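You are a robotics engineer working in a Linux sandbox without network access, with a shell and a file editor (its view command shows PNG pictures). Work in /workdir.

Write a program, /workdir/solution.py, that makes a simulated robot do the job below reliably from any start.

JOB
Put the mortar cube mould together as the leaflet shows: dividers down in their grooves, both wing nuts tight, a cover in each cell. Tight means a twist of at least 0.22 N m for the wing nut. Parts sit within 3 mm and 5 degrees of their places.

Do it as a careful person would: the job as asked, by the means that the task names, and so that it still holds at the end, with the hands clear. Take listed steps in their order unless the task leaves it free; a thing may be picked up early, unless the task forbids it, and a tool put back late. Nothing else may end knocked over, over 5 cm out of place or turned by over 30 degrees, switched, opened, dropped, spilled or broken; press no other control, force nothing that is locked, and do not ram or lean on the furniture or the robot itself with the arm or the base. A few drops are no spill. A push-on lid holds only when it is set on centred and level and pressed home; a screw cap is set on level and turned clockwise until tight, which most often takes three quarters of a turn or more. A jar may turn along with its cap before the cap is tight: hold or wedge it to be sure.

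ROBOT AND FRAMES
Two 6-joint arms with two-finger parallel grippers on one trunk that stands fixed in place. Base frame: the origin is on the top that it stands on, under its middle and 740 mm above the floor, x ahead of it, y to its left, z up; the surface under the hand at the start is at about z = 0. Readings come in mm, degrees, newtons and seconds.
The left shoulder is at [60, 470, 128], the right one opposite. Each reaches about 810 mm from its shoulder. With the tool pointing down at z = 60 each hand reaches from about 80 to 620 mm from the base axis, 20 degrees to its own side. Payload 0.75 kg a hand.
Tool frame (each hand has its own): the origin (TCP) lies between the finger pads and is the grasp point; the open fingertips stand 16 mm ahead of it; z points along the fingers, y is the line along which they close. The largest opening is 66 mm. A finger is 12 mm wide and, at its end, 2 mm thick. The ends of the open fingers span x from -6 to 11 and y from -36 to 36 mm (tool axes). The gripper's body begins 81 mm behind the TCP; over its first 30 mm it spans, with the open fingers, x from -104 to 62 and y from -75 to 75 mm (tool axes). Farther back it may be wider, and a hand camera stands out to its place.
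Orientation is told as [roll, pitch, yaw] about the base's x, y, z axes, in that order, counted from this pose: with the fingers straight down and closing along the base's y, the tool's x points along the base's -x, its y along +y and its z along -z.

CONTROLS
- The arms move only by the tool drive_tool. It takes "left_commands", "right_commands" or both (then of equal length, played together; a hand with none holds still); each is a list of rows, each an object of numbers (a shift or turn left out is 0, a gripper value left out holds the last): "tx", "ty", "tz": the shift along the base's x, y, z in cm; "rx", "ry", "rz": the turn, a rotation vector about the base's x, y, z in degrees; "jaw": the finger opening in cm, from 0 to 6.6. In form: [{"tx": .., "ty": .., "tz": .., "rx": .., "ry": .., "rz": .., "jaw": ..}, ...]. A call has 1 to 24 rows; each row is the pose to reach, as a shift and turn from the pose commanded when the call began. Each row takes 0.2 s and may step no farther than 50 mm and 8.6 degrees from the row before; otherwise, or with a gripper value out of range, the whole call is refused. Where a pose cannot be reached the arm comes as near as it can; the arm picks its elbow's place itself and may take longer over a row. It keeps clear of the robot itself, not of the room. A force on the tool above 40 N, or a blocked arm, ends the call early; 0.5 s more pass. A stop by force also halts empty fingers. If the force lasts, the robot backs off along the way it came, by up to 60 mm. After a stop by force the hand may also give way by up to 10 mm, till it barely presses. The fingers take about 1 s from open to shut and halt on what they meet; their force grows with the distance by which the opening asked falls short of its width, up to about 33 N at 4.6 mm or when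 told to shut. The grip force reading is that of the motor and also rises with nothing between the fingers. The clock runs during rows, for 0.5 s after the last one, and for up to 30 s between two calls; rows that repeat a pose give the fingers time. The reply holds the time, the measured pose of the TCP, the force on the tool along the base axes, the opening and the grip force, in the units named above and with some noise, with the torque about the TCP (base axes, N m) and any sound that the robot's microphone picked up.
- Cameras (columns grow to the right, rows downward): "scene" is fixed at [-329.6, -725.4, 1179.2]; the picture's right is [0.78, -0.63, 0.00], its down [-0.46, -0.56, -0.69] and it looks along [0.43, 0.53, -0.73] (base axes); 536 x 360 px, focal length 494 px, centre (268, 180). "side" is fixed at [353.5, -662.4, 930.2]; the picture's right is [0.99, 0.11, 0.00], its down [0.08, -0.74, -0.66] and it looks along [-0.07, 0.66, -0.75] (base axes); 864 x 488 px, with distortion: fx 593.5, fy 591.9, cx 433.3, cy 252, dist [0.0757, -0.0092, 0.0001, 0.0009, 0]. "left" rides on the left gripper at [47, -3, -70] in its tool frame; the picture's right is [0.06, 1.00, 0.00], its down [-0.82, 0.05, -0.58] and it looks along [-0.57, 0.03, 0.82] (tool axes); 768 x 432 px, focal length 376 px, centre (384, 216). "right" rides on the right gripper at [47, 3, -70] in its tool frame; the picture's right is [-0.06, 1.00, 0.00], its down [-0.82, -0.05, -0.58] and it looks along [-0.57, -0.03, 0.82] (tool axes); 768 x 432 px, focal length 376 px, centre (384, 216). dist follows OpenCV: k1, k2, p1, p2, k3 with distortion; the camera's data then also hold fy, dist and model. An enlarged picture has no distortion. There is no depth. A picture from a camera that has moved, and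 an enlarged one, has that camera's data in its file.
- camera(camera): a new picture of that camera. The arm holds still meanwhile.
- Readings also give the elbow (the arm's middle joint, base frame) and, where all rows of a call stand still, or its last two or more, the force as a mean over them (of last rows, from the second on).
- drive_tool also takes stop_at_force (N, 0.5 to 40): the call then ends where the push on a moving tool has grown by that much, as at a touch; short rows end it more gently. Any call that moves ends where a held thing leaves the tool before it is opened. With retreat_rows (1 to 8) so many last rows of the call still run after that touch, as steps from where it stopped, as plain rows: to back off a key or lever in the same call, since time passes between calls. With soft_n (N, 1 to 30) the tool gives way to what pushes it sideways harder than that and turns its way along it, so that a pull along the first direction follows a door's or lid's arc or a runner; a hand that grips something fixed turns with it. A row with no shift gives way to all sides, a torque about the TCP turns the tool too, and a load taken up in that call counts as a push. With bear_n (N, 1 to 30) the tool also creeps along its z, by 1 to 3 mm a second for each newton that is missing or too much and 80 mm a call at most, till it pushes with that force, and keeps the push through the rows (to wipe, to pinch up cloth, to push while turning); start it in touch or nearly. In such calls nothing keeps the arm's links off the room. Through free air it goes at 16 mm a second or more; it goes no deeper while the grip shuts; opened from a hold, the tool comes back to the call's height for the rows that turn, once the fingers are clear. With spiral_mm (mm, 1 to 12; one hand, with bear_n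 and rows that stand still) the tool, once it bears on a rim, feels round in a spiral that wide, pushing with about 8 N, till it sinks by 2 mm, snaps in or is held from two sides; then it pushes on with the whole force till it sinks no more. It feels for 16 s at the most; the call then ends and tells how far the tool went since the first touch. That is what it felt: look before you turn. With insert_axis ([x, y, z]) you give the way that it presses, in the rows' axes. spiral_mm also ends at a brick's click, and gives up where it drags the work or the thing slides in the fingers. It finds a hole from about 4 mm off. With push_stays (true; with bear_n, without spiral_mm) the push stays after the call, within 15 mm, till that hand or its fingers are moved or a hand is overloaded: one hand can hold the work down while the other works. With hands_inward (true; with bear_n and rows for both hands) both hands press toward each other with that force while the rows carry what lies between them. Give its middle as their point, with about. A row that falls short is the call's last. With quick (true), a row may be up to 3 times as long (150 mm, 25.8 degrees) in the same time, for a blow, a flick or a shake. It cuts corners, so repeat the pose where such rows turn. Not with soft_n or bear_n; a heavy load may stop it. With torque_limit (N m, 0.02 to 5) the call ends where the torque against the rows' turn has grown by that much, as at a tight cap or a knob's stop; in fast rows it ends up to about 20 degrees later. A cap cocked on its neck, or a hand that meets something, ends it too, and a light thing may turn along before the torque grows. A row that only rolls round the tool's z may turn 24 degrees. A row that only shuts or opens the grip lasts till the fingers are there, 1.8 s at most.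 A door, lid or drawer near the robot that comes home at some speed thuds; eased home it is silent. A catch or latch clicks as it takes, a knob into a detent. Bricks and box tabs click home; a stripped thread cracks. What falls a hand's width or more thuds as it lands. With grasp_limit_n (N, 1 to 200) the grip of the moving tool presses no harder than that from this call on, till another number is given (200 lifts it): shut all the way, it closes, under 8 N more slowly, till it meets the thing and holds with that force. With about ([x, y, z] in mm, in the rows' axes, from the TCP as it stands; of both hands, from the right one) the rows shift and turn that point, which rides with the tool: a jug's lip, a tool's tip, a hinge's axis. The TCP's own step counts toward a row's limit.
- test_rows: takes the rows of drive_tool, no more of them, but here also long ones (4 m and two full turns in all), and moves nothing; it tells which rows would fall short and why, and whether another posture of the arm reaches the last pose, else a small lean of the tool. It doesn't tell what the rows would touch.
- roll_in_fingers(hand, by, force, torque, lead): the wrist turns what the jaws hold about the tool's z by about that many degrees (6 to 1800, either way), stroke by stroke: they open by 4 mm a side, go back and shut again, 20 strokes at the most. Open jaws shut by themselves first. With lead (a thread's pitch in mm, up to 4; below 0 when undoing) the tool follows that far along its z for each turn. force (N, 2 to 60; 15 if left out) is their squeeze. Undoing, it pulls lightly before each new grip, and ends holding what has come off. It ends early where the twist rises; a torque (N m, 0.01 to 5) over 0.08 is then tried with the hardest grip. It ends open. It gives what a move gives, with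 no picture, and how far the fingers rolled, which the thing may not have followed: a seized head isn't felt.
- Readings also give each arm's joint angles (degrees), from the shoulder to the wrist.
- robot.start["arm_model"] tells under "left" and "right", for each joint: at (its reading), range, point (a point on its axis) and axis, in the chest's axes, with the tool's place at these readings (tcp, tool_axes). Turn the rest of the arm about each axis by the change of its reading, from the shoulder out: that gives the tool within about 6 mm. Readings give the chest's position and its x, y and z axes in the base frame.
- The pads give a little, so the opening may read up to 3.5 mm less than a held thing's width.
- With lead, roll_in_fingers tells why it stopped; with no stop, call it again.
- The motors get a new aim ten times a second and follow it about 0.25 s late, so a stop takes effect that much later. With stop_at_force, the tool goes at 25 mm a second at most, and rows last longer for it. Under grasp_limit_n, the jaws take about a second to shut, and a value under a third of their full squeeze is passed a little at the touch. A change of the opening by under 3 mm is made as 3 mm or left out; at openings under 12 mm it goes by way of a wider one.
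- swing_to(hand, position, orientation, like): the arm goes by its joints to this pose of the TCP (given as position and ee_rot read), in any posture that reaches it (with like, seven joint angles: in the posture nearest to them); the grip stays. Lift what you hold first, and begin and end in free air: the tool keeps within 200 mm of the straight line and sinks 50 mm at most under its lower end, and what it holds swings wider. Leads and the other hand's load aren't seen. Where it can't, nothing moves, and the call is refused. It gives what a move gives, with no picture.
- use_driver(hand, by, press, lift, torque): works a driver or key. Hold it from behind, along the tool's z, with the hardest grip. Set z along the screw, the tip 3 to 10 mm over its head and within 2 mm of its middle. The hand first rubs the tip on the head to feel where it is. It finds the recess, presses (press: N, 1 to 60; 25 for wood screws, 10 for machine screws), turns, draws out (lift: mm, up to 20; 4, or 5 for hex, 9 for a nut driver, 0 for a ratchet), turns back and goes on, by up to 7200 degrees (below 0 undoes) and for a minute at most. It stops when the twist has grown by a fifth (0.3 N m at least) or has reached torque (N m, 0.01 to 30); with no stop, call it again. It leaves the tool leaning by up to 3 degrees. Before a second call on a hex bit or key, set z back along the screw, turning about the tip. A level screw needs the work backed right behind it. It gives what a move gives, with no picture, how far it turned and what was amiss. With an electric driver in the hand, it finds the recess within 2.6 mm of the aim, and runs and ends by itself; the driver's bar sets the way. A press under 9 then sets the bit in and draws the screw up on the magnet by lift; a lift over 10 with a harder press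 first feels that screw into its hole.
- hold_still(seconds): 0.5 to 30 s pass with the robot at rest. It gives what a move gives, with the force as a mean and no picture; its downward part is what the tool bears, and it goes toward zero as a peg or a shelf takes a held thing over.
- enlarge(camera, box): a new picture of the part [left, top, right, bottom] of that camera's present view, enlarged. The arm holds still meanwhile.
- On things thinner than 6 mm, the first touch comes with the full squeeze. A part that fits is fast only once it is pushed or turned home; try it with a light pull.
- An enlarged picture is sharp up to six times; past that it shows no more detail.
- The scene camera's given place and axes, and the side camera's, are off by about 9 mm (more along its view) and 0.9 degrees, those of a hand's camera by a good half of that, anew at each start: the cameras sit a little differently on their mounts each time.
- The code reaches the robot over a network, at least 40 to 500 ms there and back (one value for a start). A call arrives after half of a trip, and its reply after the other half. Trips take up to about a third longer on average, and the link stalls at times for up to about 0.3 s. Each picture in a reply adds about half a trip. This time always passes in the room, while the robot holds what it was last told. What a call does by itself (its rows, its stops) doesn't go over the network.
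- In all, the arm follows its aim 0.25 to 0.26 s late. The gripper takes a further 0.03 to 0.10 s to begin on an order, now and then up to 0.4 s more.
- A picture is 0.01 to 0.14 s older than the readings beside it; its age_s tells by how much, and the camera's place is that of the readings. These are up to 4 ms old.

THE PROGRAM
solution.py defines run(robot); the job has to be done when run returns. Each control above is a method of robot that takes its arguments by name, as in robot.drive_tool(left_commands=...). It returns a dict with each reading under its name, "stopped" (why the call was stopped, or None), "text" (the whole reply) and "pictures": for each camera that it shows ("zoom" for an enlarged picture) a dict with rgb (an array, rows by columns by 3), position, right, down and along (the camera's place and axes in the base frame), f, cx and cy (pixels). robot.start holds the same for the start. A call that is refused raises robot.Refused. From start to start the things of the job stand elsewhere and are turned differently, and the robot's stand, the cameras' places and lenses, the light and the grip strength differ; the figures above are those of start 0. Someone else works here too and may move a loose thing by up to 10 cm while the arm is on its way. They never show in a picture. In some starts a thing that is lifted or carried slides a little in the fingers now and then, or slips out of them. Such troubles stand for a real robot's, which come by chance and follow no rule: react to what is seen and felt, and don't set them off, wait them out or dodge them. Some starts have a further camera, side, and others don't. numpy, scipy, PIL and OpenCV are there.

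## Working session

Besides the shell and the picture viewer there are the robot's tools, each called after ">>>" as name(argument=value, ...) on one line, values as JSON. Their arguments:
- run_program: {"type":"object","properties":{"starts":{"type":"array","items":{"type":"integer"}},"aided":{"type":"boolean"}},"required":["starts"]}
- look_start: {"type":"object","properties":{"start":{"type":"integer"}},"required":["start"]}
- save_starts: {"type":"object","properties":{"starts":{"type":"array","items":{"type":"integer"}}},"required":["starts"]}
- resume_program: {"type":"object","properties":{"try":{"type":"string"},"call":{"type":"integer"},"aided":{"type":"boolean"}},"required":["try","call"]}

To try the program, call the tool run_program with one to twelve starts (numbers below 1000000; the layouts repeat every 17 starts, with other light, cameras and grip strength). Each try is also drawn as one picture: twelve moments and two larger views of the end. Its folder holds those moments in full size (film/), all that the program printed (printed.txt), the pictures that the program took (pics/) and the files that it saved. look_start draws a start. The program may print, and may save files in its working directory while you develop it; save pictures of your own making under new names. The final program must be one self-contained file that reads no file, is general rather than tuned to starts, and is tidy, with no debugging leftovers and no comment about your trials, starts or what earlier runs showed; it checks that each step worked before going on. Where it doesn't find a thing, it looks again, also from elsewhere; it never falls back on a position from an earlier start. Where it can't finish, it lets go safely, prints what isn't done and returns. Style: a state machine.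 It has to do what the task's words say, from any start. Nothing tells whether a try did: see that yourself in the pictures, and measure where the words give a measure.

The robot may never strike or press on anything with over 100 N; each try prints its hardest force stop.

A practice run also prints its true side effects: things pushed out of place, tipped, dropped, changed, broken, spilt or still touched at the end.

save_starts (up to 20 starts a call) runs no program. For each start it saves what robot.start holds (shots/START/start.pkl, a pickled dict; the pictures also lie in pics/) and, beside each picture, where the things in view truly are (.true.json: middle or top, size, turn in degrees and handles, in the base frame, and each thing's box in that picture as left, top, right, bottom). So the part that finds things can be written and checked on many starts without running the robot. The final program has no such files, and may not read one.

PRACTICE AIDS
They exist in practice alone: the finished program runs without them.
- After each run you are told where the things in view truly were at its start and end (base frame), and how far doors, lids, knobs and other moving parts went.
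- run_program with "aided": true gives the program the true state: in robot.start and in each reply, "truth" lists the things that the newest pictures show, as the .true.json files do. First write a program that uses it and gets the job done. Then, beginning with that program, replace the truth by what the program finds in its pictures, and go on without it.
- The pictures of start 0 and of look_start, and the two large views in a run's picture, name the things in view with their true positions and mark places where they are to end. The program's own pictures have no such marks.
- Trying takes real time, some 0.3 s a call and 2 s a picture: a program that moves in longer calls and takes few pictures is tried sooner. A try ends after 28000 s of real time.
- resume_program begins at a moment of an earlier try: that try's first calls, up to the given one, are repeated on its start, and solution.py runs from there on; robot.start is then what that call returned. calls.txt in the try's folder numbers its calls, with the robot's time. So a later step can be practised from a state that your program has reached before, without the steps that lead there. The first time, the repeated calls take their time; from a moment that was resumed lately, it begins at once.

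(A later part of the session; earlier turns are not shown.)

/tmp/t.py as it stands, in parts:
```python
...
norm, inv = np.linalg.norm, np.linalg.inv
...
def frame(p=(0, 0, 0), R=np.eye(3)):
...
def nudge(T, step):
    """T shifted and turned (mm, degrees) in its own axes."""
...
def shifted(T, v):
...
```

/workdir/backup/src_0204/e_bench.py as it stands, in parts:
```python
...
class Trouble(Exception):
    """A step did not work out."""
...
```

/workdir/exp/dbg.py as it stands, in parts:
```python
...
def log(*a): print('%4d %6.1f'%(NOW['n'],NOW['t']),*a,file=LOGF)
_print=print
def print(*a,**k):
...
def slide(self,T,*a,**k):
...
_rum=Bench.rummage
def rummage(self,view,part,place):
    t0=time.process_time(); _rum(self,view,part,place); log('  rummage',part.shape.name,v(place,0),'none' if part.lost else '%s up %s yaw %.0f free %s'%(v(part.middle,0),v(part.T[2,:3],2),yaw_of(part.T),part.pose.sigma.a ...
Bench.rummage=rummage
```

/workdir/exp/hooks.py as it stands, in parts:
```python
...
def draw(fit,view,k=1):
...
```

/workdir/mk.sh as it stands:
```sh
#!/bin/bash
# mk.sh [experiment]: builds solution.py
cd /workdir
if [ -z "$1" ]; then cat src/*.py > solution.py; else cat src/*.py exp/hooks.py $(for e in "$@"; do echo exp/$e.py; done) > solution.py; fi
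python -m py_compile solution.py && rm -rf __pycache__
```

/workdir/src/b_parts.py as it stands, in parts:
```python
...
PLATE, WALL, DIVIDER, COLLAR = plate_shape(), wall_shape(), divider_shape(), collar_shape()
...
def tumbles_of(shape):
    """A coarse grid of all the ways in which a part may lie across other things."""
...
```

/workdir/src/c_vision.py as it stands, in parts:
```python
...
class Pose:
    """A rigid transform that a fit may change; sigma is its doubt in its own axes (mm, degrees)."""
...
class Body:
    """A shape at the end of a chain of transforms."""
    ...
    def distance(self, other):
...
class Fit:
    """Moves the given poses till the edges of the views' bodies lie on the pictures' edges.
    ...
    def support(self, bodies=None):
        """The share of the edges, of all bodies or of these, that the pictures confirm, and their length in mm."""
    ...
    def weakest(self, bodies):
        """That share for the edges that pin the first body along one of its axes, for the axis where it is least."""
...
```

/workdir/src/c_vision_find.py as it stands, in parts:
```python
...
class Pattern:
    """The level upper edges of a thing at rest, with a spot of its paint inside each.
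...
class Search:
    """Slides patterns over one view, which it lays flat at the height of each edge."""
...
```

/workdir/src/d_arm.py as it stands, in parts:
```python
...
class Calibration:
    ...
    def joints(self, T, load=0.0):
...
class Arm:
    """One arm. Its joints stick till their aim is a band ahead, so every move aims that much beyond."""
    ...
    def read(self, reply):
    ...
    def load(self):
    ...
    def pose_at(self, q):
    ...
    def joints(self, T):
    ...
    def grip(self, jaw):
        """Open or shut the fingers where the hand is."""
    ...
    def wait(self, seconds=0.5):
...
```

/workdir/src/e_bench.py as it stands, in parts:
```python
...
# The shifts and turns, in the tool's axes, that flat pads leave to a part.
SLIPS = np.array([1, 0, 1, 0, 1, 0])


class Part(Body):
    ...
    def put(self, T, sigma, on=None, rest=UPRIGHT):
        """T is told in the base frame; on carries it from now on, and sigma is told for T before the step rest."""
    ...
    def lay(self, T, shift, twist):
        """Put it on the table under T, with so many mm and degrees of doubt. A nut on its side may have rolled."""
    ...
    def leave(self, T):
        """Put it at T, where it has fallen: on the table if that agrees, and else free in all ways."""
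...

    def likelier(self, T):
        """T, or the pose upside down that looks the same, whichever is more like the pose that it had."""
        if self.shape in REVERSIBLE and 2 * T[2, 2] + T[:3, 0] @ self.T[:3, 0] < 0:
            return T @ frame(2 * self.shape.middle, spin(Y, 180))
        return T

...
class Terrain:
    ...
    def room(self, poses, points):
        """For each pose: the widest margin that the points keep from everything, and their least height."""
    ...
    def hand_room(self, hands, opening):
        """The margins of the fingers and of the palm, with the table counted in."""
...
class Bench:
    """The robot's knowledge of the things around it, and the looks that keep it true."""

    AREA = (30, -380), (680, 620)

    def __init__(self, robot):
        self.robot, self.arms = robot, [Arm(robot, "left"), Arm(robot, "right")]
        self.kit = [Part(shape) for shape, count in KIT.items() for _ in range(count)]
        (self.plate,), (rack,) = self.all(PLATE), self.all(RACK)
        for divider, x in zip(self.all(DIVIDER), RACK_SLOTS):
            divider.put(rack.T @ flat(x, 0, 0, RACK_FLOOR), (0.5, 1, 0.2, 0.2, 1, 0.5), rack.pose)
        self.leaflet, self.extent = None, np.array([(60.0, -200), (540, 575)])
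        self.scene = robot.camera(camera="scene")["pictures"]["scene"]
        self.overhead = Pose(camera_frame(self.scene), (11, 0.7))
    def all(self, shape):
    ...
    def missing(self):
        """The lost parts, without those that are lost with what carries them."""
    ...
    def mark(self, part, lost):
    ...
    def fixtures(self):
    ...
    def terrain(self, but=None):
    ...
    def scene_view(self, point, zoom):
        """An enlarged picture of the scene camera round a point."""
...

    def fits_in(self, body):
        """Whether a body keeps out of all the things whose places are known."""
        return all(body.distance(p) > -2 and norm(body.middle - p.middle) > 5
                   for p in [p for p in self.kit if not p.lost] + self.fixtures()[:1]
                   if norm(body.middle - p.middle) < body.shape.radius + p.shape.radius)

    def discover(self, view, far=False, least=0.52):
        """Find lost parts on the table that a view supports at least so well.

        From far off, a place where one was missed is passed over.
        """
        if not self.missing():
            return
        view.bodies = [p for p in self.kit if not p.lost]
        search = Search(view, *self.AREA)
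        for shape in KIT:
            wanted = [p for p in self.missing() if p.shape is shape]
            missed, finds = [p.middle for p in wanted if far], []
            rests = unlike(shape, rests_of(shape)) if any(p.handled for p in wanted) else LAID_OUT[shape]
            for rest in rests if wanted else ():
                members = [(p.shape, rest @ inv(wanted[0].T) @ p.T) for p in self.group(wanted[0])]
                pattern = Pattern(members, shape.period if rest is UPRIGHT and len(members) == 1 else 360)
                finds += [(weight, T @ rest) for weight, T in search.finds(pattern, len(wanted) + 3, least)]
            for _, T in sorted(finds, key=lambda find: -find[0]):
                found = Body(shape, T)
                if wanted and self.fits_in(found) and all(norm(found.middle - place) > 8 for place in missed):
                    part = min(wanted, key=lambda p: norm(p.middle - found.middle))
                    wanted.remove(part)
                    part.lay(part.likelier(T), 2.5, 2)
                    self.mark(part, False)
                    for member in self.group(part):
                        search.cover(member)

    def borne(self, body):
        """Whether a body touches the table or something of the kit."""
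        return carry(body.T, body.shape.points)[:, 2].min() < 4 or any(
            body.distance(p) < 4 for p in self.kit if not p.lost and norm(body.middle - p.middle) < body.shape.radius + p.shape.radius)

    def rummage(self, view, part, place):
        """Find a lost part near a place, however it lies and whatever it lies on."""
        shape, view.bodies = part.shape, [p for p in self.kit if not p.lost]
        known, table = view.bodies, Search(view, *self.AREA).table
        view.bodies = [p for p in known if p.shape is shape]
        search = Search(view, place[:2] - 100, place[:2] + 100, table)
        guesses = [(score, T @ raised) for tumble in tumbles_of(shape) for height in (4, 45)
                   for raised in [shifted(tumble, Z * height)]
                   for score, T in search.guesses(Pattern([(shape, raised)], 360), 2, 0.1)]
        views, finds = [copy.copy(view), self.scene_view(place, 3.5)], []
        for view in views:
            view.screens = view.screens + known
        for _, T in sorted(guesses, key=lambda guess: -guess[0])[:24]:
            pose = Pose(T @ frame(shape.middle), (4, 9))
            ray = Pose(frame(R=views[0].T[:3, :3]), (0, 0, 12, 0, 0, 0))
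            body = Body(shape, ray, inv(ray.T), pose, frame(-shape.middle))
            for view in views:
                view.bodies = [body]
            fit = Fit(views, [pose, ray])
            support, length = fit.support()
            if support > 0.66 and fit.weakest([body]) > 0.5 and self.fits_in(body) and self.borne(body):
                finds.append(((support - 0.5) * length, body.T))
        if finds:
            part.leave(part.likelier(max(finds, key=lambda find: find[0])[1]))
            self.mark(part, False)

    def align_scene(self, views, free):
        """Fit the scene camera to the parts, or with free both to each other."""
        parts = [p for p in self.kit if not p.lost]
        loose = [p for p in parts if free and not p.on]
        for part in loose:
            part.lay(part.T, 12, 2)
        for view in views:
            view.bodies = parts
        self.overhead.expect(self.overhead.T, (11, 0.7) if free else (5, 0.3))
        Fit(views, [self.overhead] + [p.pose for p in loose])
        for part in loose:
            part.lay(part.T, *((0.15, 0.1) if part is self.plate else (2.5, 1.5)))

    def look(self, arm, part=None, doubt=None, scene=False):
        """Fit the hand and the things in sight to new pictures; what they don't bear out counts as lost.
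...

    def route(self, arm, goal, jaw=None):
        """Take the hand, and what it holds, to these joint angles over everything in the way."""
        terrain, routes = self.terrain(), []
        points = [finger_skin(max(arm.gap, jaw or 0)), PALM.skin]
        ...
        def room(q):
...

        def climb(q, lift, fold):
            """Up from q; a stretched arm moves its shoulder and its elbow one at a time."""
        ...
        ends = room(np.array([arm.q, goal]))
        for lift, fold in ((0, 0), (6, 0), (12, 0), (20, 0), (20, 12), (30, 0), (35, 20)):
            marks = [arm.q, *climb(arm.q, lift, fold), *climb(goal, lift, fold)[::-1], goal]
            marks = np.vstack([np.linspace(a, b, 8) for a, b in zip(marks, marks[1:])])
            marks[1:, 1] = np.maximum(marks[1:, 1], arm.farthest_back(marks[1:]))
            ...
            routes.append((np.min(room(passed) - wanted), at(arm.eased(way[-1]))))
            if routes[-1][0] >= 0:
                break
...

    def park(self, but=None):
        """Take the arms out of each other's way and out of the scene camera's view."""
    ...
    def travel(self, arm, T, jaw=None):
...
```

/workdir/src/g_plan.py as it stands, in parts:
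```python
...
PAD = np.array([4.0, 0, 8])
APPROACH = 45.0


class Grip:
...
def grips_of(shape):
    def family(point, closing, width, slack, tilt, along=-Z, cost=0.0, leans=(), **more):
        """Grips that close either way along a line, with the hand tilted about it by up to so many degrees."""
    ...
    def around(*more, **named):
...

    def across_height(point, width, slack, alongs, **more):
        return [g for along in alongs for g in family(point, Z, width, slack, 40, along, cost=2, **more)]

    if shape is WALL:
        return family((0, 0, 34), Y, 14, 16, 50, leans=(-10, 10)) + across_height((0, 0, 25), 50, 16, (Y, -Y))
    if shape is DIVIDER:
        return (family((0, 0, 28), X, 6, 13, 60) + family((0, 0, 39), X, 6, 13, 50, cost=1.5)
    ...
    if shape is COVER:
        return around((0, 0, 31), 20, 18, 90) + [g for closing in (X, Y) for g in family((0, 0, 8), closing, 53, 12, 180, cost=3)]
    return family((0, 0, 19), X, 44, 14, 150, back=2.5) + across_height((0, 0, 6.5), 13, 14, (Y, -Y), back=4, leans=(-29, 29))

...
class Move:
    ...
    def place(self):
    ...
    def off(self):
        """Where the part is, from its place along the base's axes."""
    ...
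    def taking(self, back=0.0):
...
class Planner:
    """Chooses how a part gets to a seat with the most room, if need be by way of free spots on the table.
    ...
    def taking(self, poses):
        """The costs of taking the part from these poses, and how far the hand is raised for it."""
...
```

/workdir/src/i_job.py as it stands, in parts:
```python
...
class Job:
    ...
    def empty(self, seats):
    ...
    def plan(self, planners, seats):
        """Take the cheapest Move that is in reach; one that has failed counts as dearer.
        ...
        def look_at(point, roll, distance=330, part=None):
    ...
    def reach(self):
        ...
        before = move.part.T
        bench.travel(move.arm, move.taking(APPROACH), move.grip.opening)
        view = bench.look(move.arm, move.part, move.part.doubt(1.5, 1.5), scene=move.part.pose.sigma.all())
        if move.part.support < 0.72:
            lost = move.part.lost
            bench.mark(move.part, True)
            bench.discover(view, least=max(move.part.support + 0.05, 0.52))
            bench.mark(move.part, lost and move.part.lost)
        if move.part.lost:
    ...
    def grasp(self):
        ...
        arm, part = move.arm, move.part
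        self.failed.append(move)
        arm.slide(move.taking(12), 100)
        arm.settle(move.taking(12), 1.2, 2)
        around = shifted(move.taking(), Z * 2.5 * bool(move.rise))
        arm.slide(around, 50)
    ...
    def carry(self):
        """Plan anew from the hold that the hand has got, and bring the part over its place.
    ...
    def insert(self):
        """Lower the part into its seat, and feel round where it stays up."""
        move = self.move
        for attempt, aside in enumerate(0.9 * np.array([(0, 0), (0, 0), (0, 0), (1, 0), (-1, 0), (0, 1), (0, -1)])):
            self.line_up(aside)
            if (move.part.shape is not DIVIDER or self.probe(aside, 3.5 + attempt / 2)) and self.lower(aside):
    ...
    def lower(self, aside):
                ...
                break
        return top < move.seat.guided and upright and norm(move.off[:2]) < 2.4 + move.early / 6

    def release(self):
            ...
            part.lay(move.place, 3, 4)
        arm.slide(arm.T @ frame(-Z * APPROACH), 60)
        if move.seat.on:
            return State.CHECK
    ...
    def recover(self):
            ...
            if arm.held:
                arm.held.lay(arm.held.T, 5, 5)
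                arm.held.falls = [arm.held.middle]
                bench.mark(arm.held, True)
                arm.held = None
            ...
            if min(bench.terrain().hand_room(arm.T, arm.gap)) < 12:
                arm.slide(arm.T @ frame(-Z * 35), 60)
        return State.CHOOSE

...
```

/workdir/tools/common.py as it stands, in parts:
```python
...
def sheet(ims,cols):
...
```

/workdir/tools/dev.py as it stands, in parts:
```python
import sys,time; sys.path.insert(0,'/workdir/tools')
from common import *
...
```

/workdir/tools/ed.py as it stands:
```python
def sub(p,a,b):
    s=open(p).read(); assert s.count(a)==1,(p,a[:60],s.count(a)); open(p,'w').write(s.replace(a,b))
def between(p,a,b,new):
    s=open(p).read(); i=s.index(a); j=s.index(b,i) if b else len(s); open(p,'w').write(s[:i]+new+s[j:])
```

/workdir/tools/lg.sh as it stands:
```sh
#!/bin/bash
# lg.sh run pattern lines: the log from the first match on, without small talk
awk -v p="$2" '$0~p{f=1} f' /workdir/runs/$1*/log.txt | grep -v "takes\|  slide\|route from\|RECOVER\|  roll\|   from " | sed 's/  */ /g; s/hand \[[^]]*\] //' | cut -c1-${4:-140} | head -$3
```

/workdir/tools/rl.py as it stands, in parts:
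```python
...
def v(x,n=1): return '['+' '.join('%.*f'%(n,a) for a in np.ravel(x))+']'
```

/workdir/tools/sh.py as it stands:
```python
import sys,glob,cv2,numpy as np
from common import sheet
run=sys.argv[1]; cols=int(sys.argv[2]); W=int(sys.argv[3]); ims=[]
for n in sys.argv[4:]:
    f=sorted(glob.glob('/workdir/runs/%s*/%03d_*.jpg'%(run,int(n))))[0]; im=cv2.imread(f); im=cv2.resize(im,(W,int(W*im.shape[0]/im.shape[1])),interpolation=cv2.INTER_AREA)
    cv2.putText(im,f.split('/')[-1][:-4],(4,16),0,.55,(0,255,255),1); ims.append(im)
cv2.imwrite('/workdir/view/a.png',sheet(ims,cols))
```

View /workdir/view/a.png

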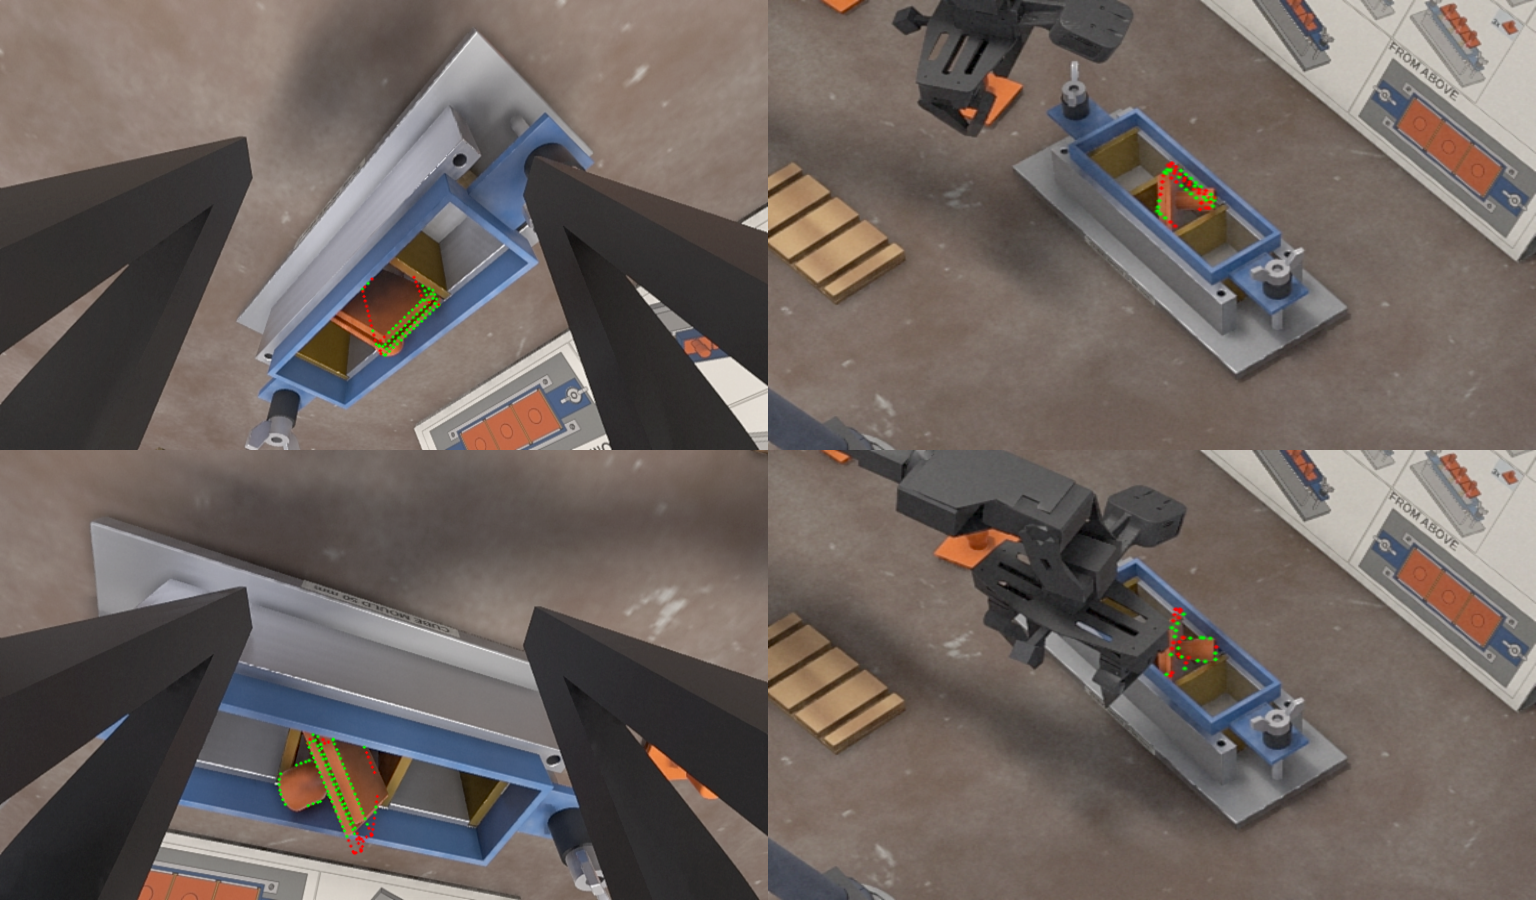

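```bash
cd /workdir; cat > /tmp/e.py <<'EOF'
import sys; sys.path.insert(0,'/workdir/tools')
from ed import *
F='/workdir/src/e_bench.py'
between(F,'    def rummage(self, view, part, place):','    def align_scene','''    def rummage(self, view, part, place, least=0.66):
        """Find a lost part near a place, however it lies and whatever it lies on."""
        shape, view.bodies = part.shape, [p for p in self.kit if not p.lost]
        known, table = view.bodies, Search(view, *self.AREA).table
        view.bodies = [p for p in known if p.shape is shape]
        search = Search(view, place[:2] - 100, place[:2] + 100, table)
        guesses = [(score, T @ raised) for tumble in tumbles_of(shape) for height in (4, 45)
                   for raised in [shifted(tumble, Z * height)]
                   for score, T in search.guesses(Pattern([(shape, raised)], 360), 2, 0.1)]
        views = [copy.copy(view), self.scene_view(place, 3.5)]
        for view in views:
            view.screens = view.screens + known

        def trial(T, jolt=0):
            """The worth of a fit from near T, whether it can be believed, and its pose."""
            pose = Pose(nudge(T @ frame(shape.middle), jolt * Fit.random.normal(0, [4] * 3 + [700 / shape.radius] * 3)), (4, 9))
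            ray = Pose(frame(R=views[0].T[:3, :3]), (0, 0, 12, 0, 0, 0))
            body = Body(shape, ray, inv(ray.T), pose, frame(-shape.middle))
            for view in views:
                view.bodies = [body]
            fit = Fit(views, [pose, ray])
            (support, length), possible = fit.support(), self.fits_in(body) and self.borne(body)
            return (support - 0.5 + 0.1 * possible) * length, possible and support > least and fit.weakest([body]) > 0.5, body.T

        trials = [trial(T) for _, T in sorted(guesses, key=lambda guess: -guess[0])[:24]]
        for rank in [0, 1, 2, 3] * 8 if len(trials) > 3 else ():
            trials.append(trial(sorted(trials, key=lambda each: -each[0])[rank][2], jolt=1))
        if finds := [each for each in trials if each[1]]:
            part.leave(part.likelier(max(finds, key=lambda find: find[0])[2]))
            self.mark(part, False)

''')
sub(F,'''    def likelier(self, T):''','''    def vanish(self):
        """It has fallen from the hand; all that is known is where."""
        self.falls = [self.middle]
        self.put(shifted(self.T, X * 5000), (0, 0))

    def likelier(self, T):''')
sub(F,'((0, 0), (6, 0), (12, 0), (20, 0), (20, 12), (30, 0), (35, 20))','((0, 0), (6, 0), (9, 0), (12, 0), (16, 0), (20, 0), (20, 12), (30, 0), (35, 20))')
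F='/workdir/src/i_job.py'
sub(F,'''                arm.held.lay(arm.held.T, 5, 5)
                arm.held.falls = [arm.held.middle]
''','''                arm.held.vanish()
''')
sub(F,'''            lost = move.part.lost
            bench.mark(move.part, True)
            bench.discover(view, least=max(move.part.support + 0.05, 0.52))
''','''            lost, least = move.part.lost, move.part.support + 0.05
            bench.mark(move.part, True)
            if move.part.handled:
                bench.rummage(view, move.part, move.part.middle, max(least, 0.66))
            bench.discover(view, least=max(least, 0.52))
''')
sub(F,'norm(move.off[:2]) < 2.4 + move.early / 6','norm(move.off[:2]) < 1.6 + 0.4 * move.seat.depth')
sub(F,'''        """Lower the part into its seat, and feel round where it stays up."""
        move = self.move
        for attempt, aside in enumerate(0.9 * np.array([(0, 0), (0, 0), (0, 0), (1, 0), (-1, 0), (0, 1), (0, -1)])):
''','''        """Lower the part into its seat, and feel round where it stays up. A long part is least sure along its length."""
        move = self.move
        steps = 0.9 * move.place[:2, :2].T * [[max(move.part.shape.radius / 45, 1)], [1]]
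        for attempt, aside in enumerate([(0, 0), (0, 0), (1, 0), (-1, 0), (0, 0), (0, 1), (0, -1), (2, 0), (-2, 0)] @ steps):
''')
EOF
python /tmp/e.py; cd tools; cat > t36.py <<'EOF'
# replay of a seek look with rummage: t36.py run n...
from rl import *
from common import sheet
run=sys.argv[1]; ims=[]
for n in map(int,sys.argv[2:]):
    b,arm,part,doubt,scene,state=look_at(run,n); p=[p for p in b.missing() if p.handled][0]
    view=b.look(arm,part,doubt); place=(getattr(p,'falls',[])+[p.middle])[0]; b.mark(p,True)
    _f=Fit.__init__; R=[]
    def f(self,views,*a,**k):
        B=views[0].bodies[0]; _f(self,views,*a,**k); R.append((self,views,B,self.support(),self.weakest([B]),len(R)))
    Fit.__init__=f; t0=time.time(); b.rummage(view,p,place); Fit.__init__=_f; print(n,p.shape.name,'from',v(place,0),'lost',p.lost,v(p.middle),v(p.T[2,:3],2),'%.0fs'%(time.time()-t0))
    R.sort(key=lambda r:-(r[3][0]-.5)*r[3][1])
    for fit,views,B,s,w,k in R[:3]: print('  #%d'%k,v(B.middle,0),v(B.T[2,:3],2),v([*s,w],2),b.fits_in(B) if p.lost else '',b.borne(B))
    fit,views,B=R[0][:3]
    ims+=[cv2.resize(draw(fit,x)[...,::-1],(640,375)) for x in views]
cv2.imwrite('../view/a.png',sheet(ims,2))
EOF
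OMP_NUM_THREADS=1 python t36.py 051_start182 1098 1102 1109; OMP_NUM_THREADS=1 python t36.py 051_start177 399 406
```

```text
1098 cover from [333 77 20] lost False [351.4 52.6 70.5] [0.65 0.75 0.13] 11s
  #53 [351 53 71] [0.65 0.75 0.13] [0.85 749.63 0.82]  True
  #49 [351 53 71] [0.65 0.75 0.13] [0.85 740.65 0.82]  True
  #54 [351 53 70] [0.65 0.75 0.13] [0.84 750.65 0.82]  True
1102 cover from [333 77 20] lost False [351.7 52.9 70.0] [0.65 0.75 0.13] 11s
  #32 [352 53 70] [0.65 0.75 0.13] [0.89 493.89 0.89]  True
  #43 [352 53 70] [0.65 0.75 0.13] [0.88 492.14 0.87]  True
  #49 [352 53 70] [0.64 0.75 0.13] [0.89 483.69 0.89]  True
1109 cover from [333 77 20] lost False [352.0 52.5 70.4] [0.66 0.74 0.15] 11s
  #41 [352 52 70] [0.66 0.74 0.15] [0.86 337.82 0.79]  True
  #43 [352 52 71] [0.66 0.74 0.15] [0.87 328.92 0.81]  True
  #53 [352 53 70] [0.66 0.74 0.15] [0.87 326.21 0.83]  True
399 collar from [284 -17 10] lost True [283.8 -16.8 9.9] [0.00 0.00 1.00] 29s
  #29 [205 -13 10] [0.00 0.01 -1.00] [0.94 2532.72 0.93] False True
  #42 [205 -13 10] [0.00 0.01 -1.00] [0.94 2532.70 0.93] False True
  #52 [205 -13 10] [0.00 0.01 -1.00] [0.94 2528.28 0.93] False True
406 collar from [284 -17 10] lost True [283.8 -16.8 9.9] [0.00 0.00 1.00] 35s
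  #32 [204 -13 10] [0.00 0.00 -1.00] [0.94 3150.15 0.93] False True
  #43 [204 -13 10] [0.00 0.00 -1.00] [0.94 3147.82 0.93] False True
  #27 [204 -13 10] [0.00 0.00 -1.00] [0.94 3147.81 0.93] False True
```

```bash
cd /workdir; cat > /tmp/e.py <<'EOF'
import sys; sys.path.insert(0,'/workdir/tools')
from ed import *
F='/workdir/src/e_bench.py'
between(F,'    def fits_in(self, body):','    def discover','''    def gaps(self, body):
        """The things near a body whose places are known, each with its distance from it."""
        return [(p, body.distance(p) if away > 5 else -5) for p in [p for p in self.kit if not p.lost] + self.fixtures()[:1]
                if (away := norm(body.middle - p.middle)) < body.shape.radius + p.shape.radius]

''')
between(F,'    def borne(self, body):','    def rummage','')
sub(F,'if wanted and self.fits_in(found) and all(norm(found.middle - place) > 8 for place in missed):',
      'if wanted and all(gap > -2 for _, gap in self.gaps(found)) and all(norm(found.middle - m) > 8 for m in missed):')
sub(F,'''            (support, length), possible = fit.support(), self.fits_in(body) and self.borne(body)
''','''            (support, length), gaps = fit.support(), self.gaps(body)
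            borne = min([carry(body.T, shape.points)[:, 2].min()] + [gap for _, gap in gaps]) < 4
            possible = borne and all(gap > -2 or support > 0.85 and p.shape is not shape for p, gap in gaps)
''')
sub(F,'''            """The worth of a fit from near T, whether it can be believed, and its pose."""''',
'''            """The worth of a fit from near T, whether it can be believed, and its pose.

            The part has to rest on something, and only a clear sight of it outweighs a thing that it may have pushed away.
            """''')
F='/workdir/src/g_plan.py'
sub(F,'''        return family((0, 0, 34), Y, 14, 16, 50, leans=(-10, 10)) + across_height((0, 0, 25), 50, 16, (Y, -Y))
''','''        return family((0, 0, 34), Y, 14, 16, 50, leans=(-10, 10)) + [
            g for x in (0, -35, 35, -70, 70) for g in across_height((x, 0, 25), 50, 16, (Y, -Y), cost=2 + (x / 20) ** 2)]
''')
sub(F,'''    def across_height(point, width, slack, alongs, **more):
        return [g for along in alongs for g in family(point, Z, width, slack, 40, along, cost=2, **more)]
''','''    def across_height(point, width, slack, alongs, cost=2, **more):
        return [g for along in alongs for g in family(point, Z, width, slack, 40, along, cost, **more)]
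''')
sub(F,'''        return around((0, 0, 31), 20, 18, 90) + [g for closing in (X, Y) for g in family((0, 0, 8), closing, 53, 12, 180, cost=3)]
''','''        return (around((0, 0, 31), 20, 18, 90)
                + [g for closing in (X, Y) for g in family((0, 0, 8), closing, 53, 12, 180, cost=3)]
                + [g for side in (X, Y, -X, -Y) for g in across_height(19.5 * side + 4.85 * Z, 9.7, 12, [-side], cost=4)])
''')
EOF
python /tmp/e.py; grep -n "fits_in\|borne" src/*.py tools/t36.py | cut -c1-80; sed -i "s/,b.fits_in(B) if p.lost else '',b.borne(B))/)/" tools/t36.py; grep -n "no way" runs/051_start173/log.txt | head -2; ls runs/051_start173/job_06*choose*
```

```text
src/e_bench.py:257:            borne = min([carry(body.T, shape.points)[:, 2].mi
src/e_bench.py:258:            possible = borne and all(gap > -2 or support > 0.
tools/t36.py:13:    for fit,views,B,s,w,k in R[:3]: print('  #%d'%k,v(B.middle,0
483: 632  919.8 ** choose: no way is found to take a wall to its place
489: 640  945.4 ** choose: no way is found to take a wall to its place
runs/051_start173/job_0632_choose.pkl
runs/051_start173/job_0634_choose.pkl
runs/051_start173/job_0640_choose.pkl
runs/051_start173/job_0642_choose.pkl
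runs/051_start173/job_0645_choose.pkl
runs/051_start173/job_0647_choose.pkl
runs/051_start173/job_0650_choose.pkl
runs/051_start173/job_0652_choose.pkl
runs/051_start173/job_0655_choose.pkl
runs/051_start173/job_0657_choose.pkl
runs/051_start173/job_0660_choose.pkl
runs/051_start173/job_0662_choose.pkl
runs/051_start173/job_0665_choose.pkl
runs/051_start173/job_0667_choose.pkl
runs/051_start173/job_0670_choose.pkl
runs/051_start173/job_0672_choose.pkl
runs/051_start173/job_0675_choose.pkl
runs/051_start173/job_0677_choose.pkl
runs/051_start173/job_0680_choose.pkl
runs/051_start173/job_0682_choose.pkl
runs/051_start173/job_0685_choose.pkl
runs/051_start173/job_0687_choose.pkl
runs/051_start173/job_0690_choose.pkl
runs/051_start173/job_0692_choose.pkl
runs/051_start173/job_0695_choose.pkl
runs/051_start173/job_0697_choose.pkl
```

```bash
cd /workdir; cat exp/until.py; cat > exp/r.py <<'EOF'
RESUME='/workdir/runs/051_start173/job_0632_choose.pkl'
UNTIL=lambda job: not job.empty(job.steps[0])
EOF
./mk.sh dbg r
```

```text
UNTIL=lambda job: job.open_seats and job.open_seats[0].shape is not WALL
```

>>> resume_program(try="051_start173", call=632)

```text
start 173: the program crashed; ended at 1026 s after 45 calls; force stops 0; side effects: mould wall0 is still touched; picture: runs/053_start173/film.png
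truly, at the start (base frame, mm): mould plate middle [321.0, 56.0, 49.0], turned -87.0 degrees; mould wall middle [447.0, 219.0, 25.0], turned 100.0 degrees; mould wall middle [465.0, -202.0, 25.0], turned 105.0 degrees; divider middle [291.0, 356.0, 31.0], turned -79.0 degrees; divider middle [298.0, 321.0, 31.0], turned -79.0 degrees; divider middle [305.0, 286.0, 31.0], turned -79.0 degrees; divider middle [311.0, 250.0, 31.0], turned -79.0 degrees; filling collar middle [239.0, -283.0, 10.0], turned 12.0 degrees; spacer middle [116.0, -14.0, 10.0], turned -102.0 degrees; spacer middle [448.0, 9.0, 10.0], turned 2.0 degrees; cell cover middle [113.0, 163.0, 20.0], turned 116.0 degrees; cell cover middle [430.0, 436.0, 20.0], turned -6.0 degrees; cell cover middle [574.0, 367.0, 20.0], turned 48.0 degrees; wing nut middle [466.0, 61.0, 9.0], turned 47.0 degrees; wing nut middle [451.0, -51.0, 9.0], turned -85.0 degrees; pier brick middle [438.0, -409.0, 17.0], turned 93.0 degrees
truly, at the end (base frame, mm): mould plate middle [321.0, 56.0, 49.0], turned -87.0 degrees; mould wall middle [185.0, 3.0, 75.0], turned -91.0 degrees; mould wall middle [289.0, 55.0, 39.0], turned 93.0 degrees; divider middle [291.0, 356.0, 31.0], turned -79.0 degrees; divider middle [298.0, 321.0, 31.0], turned -79.0 degrees; divider middle [305.0, 286.0, 31.0], turned -79.0 degrees; divider middle [311.0, 254.0, 31.0], turned -79.0 degrees; filling collar middle [239.0, -283.0, 10.0], turned 12.0 degrees; spacer middle [107.0, -92.0, 10.0], turned -99.0 degrees; spacer middle [448.0, 9.0, 10.0], turned 2.0 degrees; cell cover middle [113.0, 163.0, 20.0], turned 116.0 degrees; cell cover middle [430.0, 436.0, 20.0], turned -6.0 degrees; cell cover middle [574.0, 367.0, 20.0], turned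 48.0 degrees; wing nut middle [466.0, 61.0, 9.0], turned 47.0 degrees; wing nut middle [451.0, -51.0, 9.0], turned -85.0 degrees; keystone middle [474.0, -830.0, 36.0], turned -95.0 degrees
980 carry: the wall has slid in the fingers
Traceback (most recent call last):
  File "solution.py", line 2549, in run
    job.run()
    ~~~~~~~^^
  File "solution.py", line 2007, in run
    state = getattr(self, state.name.lower())()
  File "solution.py", line 2531, in f
    return old(self)
  File "solution.py", line 2141, in reach
    bench.rummage(view, move.part, move.part.middle, max(least, 0.66))
    ~~~~~~~~~~~~~^^^^^^^^^^^^^^^^^^^^^^^^^^^^^^^^^^^^^^^^^^^^^^^^^^^^^
TypeError: rummage() takes 4 positional arguments but 5 were given
```

```bash
cd /workdir; sed -i 's/def rummage(self,view,part,place):/def rummage(self,view,part,place,*a):/; s/_rum(self,view,part,place);/_rum(self,view,part,place,*a);/' exp/dbg.py; tools/lg.sh 053 "plan" 22 160; cd tools; python sh.py 053 3 500 3 4 5 6 8 9
```

```text
 637 938.9 plan wall left at [308 234 23] -> SPOT [190 5 108] tilt 40/50 q3 79/61 cost 30.9 early 0 4.7s
 637 938.9 REACH
 641 946.3 look#2 x1 l sup [0.81 7526.22] 1.2s | wall [0.4 -0.9 0.9 0.6 -0.3 -0.3] sup [0.93 2113.16 0.92] gap 65.9 
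 641 946.3 GRASP
 648 961.7 CARRY
 650 961.7 look#4 x1 l sup [0.83 5944.96] 1.0s | wall [-1.7 0.0 -1.6 -0.1 12.3 -0.1] sup [0.91 1585.22 0.86] gap 49.9 
 651 961.7 plan wall left at [310 234 36] -> SPOT [190 5 108] tilt 28/38 q3 86/63 cost 12.1 early 0 4.6s
 656 980.4 look#6 x6 l sup [0.85 4581.27] 4.2s | wall [-1.1 0.2 0.4 -0.3 25.1 -0.2] sup [0.92 932.75 0.92] gap 49.9 
 656 980.4 ** carry: the wall has slid in the fingers
 658 989.0 CARRY
 660 989.0 look#8 x1 l sup [0.86 4497.63] 0.8s | wall [-0.0 0.2 -0.0 -0.2 -0.0 -0.2] sup [0.93 918.96 0.92] gap 49.9 
 661 989.0 plan wall left at [159 3 170] -> SPOT [190 5 108] tilt 75/13 q3 53/70 cost 11.1 early 0 4.1s
 664 998.5 look#10 x1 l sup [0.85 4583.70] 0.7s | wall [-0.2 0.1 0.1 -0.2 0.0 -0.2] sup [0.90 848.73 0.90] gap 49.9 
 664 998.5 SET_DOWN
 666 1004.6 RELEASE
 670 1009.9 look#11 x1 l sup [0.85 3228.86] 0.4s | wall [0.3 1.1 0.0 0.0 0.0 0.2] sup [0.88 153.43 0.86] gap 65.9 
 672 1009.9 plan wall left at [190 4 108] -> seat [354 50 14] tilt 60/30 q3 136/100 cost 6.3 early 0 0.0s
 672 1009.9 REACH
 677 1025.1 look#12 x3 l sup [0.15 1080.14] 0.8s | wall [0.0 0.0 0.0 -0.0 0.0 0.0] sup [0.03 255.72 0.02] gap 49.5 
 677 1025.1 LOST wall [190 4 108] [0.03 255.72]
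 677 1025.1 Traceback (most recent call last):
 File "solution.py", line 2549, in run
```

View /workdir/view/a.png

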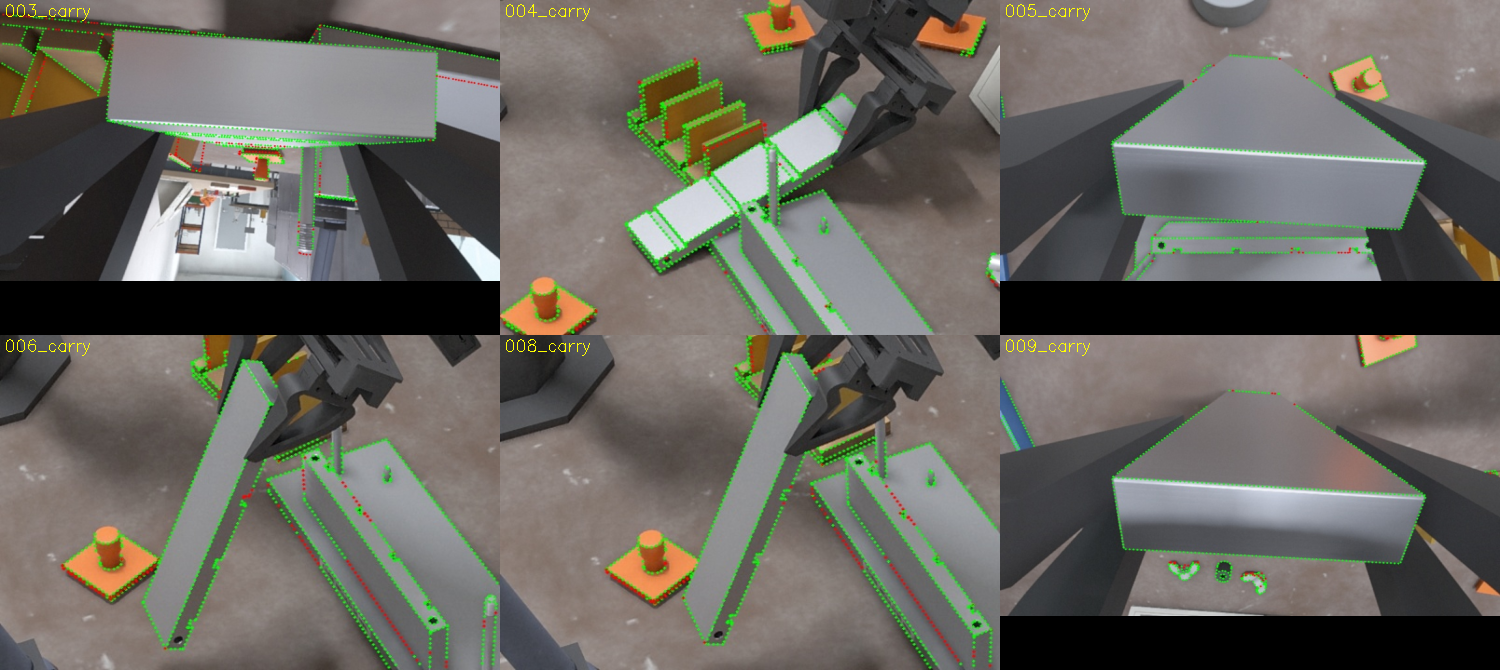

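```bash
cd /workdir; cat > /tmp/e.py <<'EOF'
import sys; sys.path.insert(0,'/workdir/tools')
from ed import *
F='/workdir/src/e_bench.py'
sub(F,'''    def park(self, but=None):''','''    def back_off(self, arm):
        """Draw the hand back along its fingers till they are clear."""
        hands = arm.T @ frame(-np.outer(APPROACH + np.array([0, 20, 40]), Z))
        clear = (self.terrain().hand_room(hands, arm.gap)[0] > 4) & (arm.room(arm.joints(hands)) > 0)
        arm.slide(hands[np.argmax(clear)], 60)

    def park(self, but=None):''')
sub(F,'''SLIPS = np.array([1, 0, 1, 0, 1, 0])
''','''SLIPS = np.array([1, 0, 1, 0, 1, 0])
APPROACH = 45.0
''')
sub('/workdir/src/g_plan.py','APPROACH = 45.0\n','')
F='/workdir/src/i_job.py'
sub(F,'''        arm.slide(arm.T @ frame(-Z * APPROACH), 60)
''','''        self.bench.back_off(arm)
''')
sub(F,'''                arm.slide(arm.T @ frame(-Z * 35), 60)
''','''                bench.back_off(arm)
''')
EOF
python /tmp/e.py
cat > exp/drop.py <<'EOF'
# deliberate drops in mid-carry, to practise the recovery; each part of DROPS falls once
START=int(os.getcwd().split('start')[-1]); RNG=np.random.default_rng(START); DROPS=[]; DROPPED=[]
_follow2=Arm.follow
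def follow2(self,path,*a,**k):
    if NOW['state']=='carry' and self.held and self.held.shape in DROPS and self.held not in DROPPED and len(path)>4:
        s=self.held.shape; DROPPED.append(self.held); n=max(1,int(len(path)*RNG.uniform(.25,.95))); _follow2(self,path[:n],*a,**k)
        log('DROP',s.name,v(self.held.middle,0)); _print('%d DROP %s'%(NOW['t'],s.name))
        self.grip(min(self.gap+22,66)); self.wait(); self.grip(0); raise Trouble('dropped')
    _follow2(self,path,*a,**k)
Arm.follow=follow2
EOF
cat > exp/walls.py <<'EOF'
DROPS=[WALL]; UNTIL=lambda job: not job.empty(job.steps[0]) or NOW['t']>2200
EOF
./mk.sh dbg r
```

```text
(no output)
```

>>> resume_program(try="051_start173", call=632)

```text
start 173: the program ran to its end; ended at 1084 s after 107 calls; force stops 0; side effects: none; picture: runs/054_start173/film.png
truly, at the start (base frame, mm): mould plate middle [321.0, 56.0, 49.0], turned -87.0 degrees; mould wall middle [447.0, 219.0, 25.0], turned 100.0 degrees; mould wall middle [465.0, -202.0, 25.0], turned 105.0 degrees; divider middle [291.0, 356.0, 31.0], turned -79.0 degrees; divider middle [298.0, 321.0, 31.0], turned -79.0 degrees; divider middle [305.0, 286.0, 31.0], turned -79.0 degrees; divider middle [311.0, 250.0, 31.0], turned -79.0 degrees; filling collar middle [239.0, -283.0, 10.0], turned 12.0 degrees; spacer middle [116.0, -14.0, 10.0], turned -102.0 degrees; spacer middle [448.0, 9.0, 10.0], turned 2.0 degrees; cell cover middle [113.0, 163.0, 20.0], turned 116.0 degrees; cell cover middle [430.0, 436.0, 20.0], turned -6.0 degrees; cell cover middle [574.0, 367.0, 20.0], turned 48.0 degrees; wing nut middle [466.0, 61.0, 9.0], turned 47.0 degrees; wing nut middle [451.0, -51.0, 9.0], turned -85.0 degrees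; pier brick middle [438.0, -409.0, 17.0], turned 93.0 degrees
truly, at the end (base frame, mm): mould plate middle [321.0, 56.0, 49.0], turned -87.0 degrees; mould wall middle [189.0, 35.0, 108.0], turned 90.0 degrees; mould wall middle [289.0, 55.0, 39.0], turned 93.0 degrees; divider middle [291.0, 357.0, 31.0], turned -79.0 degrees; divider middle [298.0, 321.0, 31.0], turned -79.0 degrees; divider middle [305.0, 286.0, 31.0], turned -79.0 degrees; divider middle [311.0, 254.0, 31.0], turned -79.0 degrees; filling collar middle [239.0, -283.0, 10.0], turned 12.0 degrees; spacer middle [116.0, -14.0, 10.0], turned -102.0 degrees; spacer middle [448.0, 9.0, 10.0], turned 2.0 degrees; cell cover middle [113.0, 163.0, 20.0], turned 116.0 degrees; cell cover middle [430.0, 436.0, 20.0], turned -6.0 degrees; cell cover middle [574.0, 367.0, 20.0], turned 48.0 degrees; wing nut middle [466.0, 61.0, 9.0], turned 47.0 degrees; wing nut middle [451.0, -51.0, 9.0], turned -85.0 degrees; keystone middle [474.0, -830.0, 36.0], turned -95.0 degrees
985 carry: the wall has slid in the fingers
1021 reach: no clear way for the left hand
1028 reach: no clear way for the left hand
1031 reach: no clear way for the left hand
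1035 reach: no clear way for the left hand
1083 Not done: wall, divider, divider, divider, divider, collar,
```

```bash
cd /workdir; tools/lg.sh 054 "RELEASE" 8 160; ls runs/054*/job_*choose* | head -4; cd tools; cat > t40.py <<'EOF'
from rl import *
job=load(sys.argv[1]); b=job.bench
for a in b.arms: a.reaches=lambda h:True; a.follow=lambda *a,**k:None
b.park=lambda **k:None
job.plan([Planner(b,p) for p in b.all(WALL) if not p.seat],job.open_seats); m=job.move; arm=m.arm
print(v(arm.q),v(arm.T[:3,3]),v(arm.T[:3,2],2),arm.gap,'goal',v(arm.joints(m.taking(APPROACH))),v(m.taking(APPROACH)[:3,3]),v(m.taking()[:3,2],2))
src=open('../src/e_bench.py').read(); i=src.index('    def route'); j=src.index('    def back_off')
import textwrap
code=textwrap.dedent(src[i:j]).replace("        if routes[-1][0] >= 0","        k=np.argmin(room(passed)-wanted); print(lift,fold,'%.1f'%routes[-1][0],k,len(passed),v(arm.pose_at(passed[k])[:3,3],0),v(arm.pose_at(passed[k])[:3,2]),v(passed[k],0),ends)\n        if routes[-1][0] >= 0")
exec(code)
try: route(b,arm,arm.joints(m.taking(APPROACH)),m.grip.opening)
except Trouble as e: print(e)
EOF
python t40.py "054*/$(ls ../runs/054*/ | grep choose | sed -n 2p)"
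```

```text
 669 1016.6 RELEASE
 673 1021.5 look#11 x1 l sup [0.89 3435.96] 0.3s | wall [-1.5 0.3 0.0 0.0 0.0 -0.2] sup [0.94 246.84 0.94] gap 65.5 
 675 1021.5 plan wall left at [165 29 108] -> seat [354 50 14] tilt 60/30 q3 64/100 cost 5.5 early 0 0.0s
 675 1021.5 REACH
 675 1021.5 ** reach: no clear way for the left hand
 680 1028.5 plan wall left at [165 29 108] -> seat [354 50 14] tilt 60/30 q3 64/100 cost 5.5 early 0 0.0s
 680 1028.5 REACH
 680 1028.5 ** reach: no clear way for the left hand
runs/054_start173/job_0632_choose.pkl
runs/054_start173/job_0673_choose.pkl
runs/054_start173/job_0678_choose.pkl
runs/054_start173/job_0682_choose.pkl
[-74.5 15.0 70.8 0.8 89.2 15.2] [188.1 34.7 228.0] [0.00 -0.07 -1.00] 65.5 goal [-51.5 48.6 51.5 -47.8 114.9 -60.8] [246.6 28.3 131.0] [-0.87 0.00 -0.50]
0 0 -19.7 26 59 [210 27 152] [-0.6 0.1 -0.8] [-60 35 61 -30 105 -33] [ 4.5 24. ]
6 0 -21.4 43 80 [218 49 193] [-0.8 0.1 -0.6] [-55 36 58 -40 115 -49] [ 4.5 24. ]
9 0 -22.5 50 91 [220 62 216] [-0.8 0.1 -0.6] [-54 35 57 -43 120 -53] [ 4.5 24. ]
12 0 -17.4 75 101 [238 51 217] [-0.8 0.0 -0.6] [-51 38 51 -48 120 -61] [ 4.5 24. ]
16 0 -16.3 85 116 [236 53 231] [-0.8 -0.0 -0.6] [-51 36 51 -48 120 -61] [ 4.5 24. ]
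20 0 -16.3 99 130 [237 50 230] [-0.8 -0.0 -0.6] [-51 36 51 -48 119 -61] [ 4.5 24. ]
20 12 -16.3 98 129 [237 50 231] [-0.8 -0.0 -0.6] [-51 36 51 -48 119 -61] [ 4.5 24. ]
30 0 -15.6 136 165 [239 44 223] [-0.8 -0.0 -0.6] [-51 37 51 -48 117 -61] [ 4.5 24. ]
35 20 -15.6 154 183 [239 43 223] [-0.8 -0.0 -0.6] [-51 37 51 -48 117 -61] [ 4.5 24. ]
no clear way for the left hand
```

```bash
cd /workdir; cat > /tmp/e.py <<'EOF'
import sys; sys.path.insert(0,'/workdir/tools')
from ed import *
F='/workdir/src/e_bench.py'
between(F,'        def climb(q, lift, fold):','            marks = np.vstack([np.linspace(a, b, 8)','''        def climb(q, back, lift, fold):
            """From q back along the fingers, and then up; a stretched arm moves its shoulder and its elbow one at a time."""
            behind = arm.joints(arm.pose_at(q) @ frame(-Z * back))
            base = behind if back and arm.room(behind) > 0 else q
            flex = max(55 - base[2], 0)
            up, bends = lift + flex / 2, (0, flex, flex + fold) if flex else (fold,)
            return [q, base, *np.clip([base + [0, -up, bend, 0, up - bend, 0] for bend in bends], np.minimum(q, arm.low), arm.high)]

        ends = room(np.array([arm.q, goal]))
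        for back, (lift, fold) in itertools.product((0, 50), self.CLIMBS):
            marks = climb(arm.q, back, lift, fold) + climb(goal, back, lift, fold)[::-1]
''')
sub(F,'''    AREA = (30, -380), (680, 620)
''','''    AREA = (30, -380), (680, 620)
    CLIMBS = (0, 0), (6, 0), (9, 0), (12, 0), (16, 0), (20, 0), (20, 12), (30, 0), (35, 20)
''')
F='/workdir/src/i_job.py'
sub(F,'''        bench.travel(move.arm, move.taking(APPROACH), move.grip.opening)
''','''        self.failed.append(move)
        bench.travel(move.arm, move.taking(APPROACH), move.grip.opening)
        self.failed.pop()
''')
EOF
python /tmp/e.py; cd tools; sed -i 's/print(lift,fold,/print(back,lift,fold,/' t40.py; python t40.py "054*/$(ls ../runs/054*/ | grep choose | sed -n 2p)" | tail -6; grep -n "no clear" ../runs/049_start144/log.txt | head -2; ls ../runs/049_start144/job_01*carry*
```

```text
50 16 0 -15.9 116 146 [236 52 228] [-0.8 -0.0 -0.6] [-51 37 51 -48 120 -61] [ 4.5 24. ]
50 20 0 -16.4 131 162 [237 50 231] [-0.8 -0.0 -0.6] [-51 36 51 -48 119 -61] [ 4.5 24. ]
50 20 12 -16.3 121 152 [237 50 231] [-0.8 -0.0 -0.6] [-51 36 51 -48 119 -61] [ 4.5 24. ]
50 30 0 -15.6 174 203 [239 44 224] [-0.8 -0.0 -0.6] [-51 37 51 -48 117 -61] [ 4.5 24. ]
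50 35 20 -15.6 178 207 [239 43 223] [-0.8 -0.0 -0.6] [-51 37 51 -48 117 -61] [ 4.5 24. ]
no clear way for the left hand
46: 105  181.5 ** carry: no clear way for the left hand
52: 110  185.7 ** carry: no clear way for the left hand
../runs/049_start144/job_0102_carry.pkl
../runs/049_start144/job_0107_carry.pkl
../runs/049_start144/job_0112_carry.pkl
../runs/049_start144/job_0117_carry.pkl
../runs/049_start144/job_0141_carry.pkl
../runs/049_start144/job_0151_carry.pkl
../runs/049_start144/job_0198_carry.pkl
```

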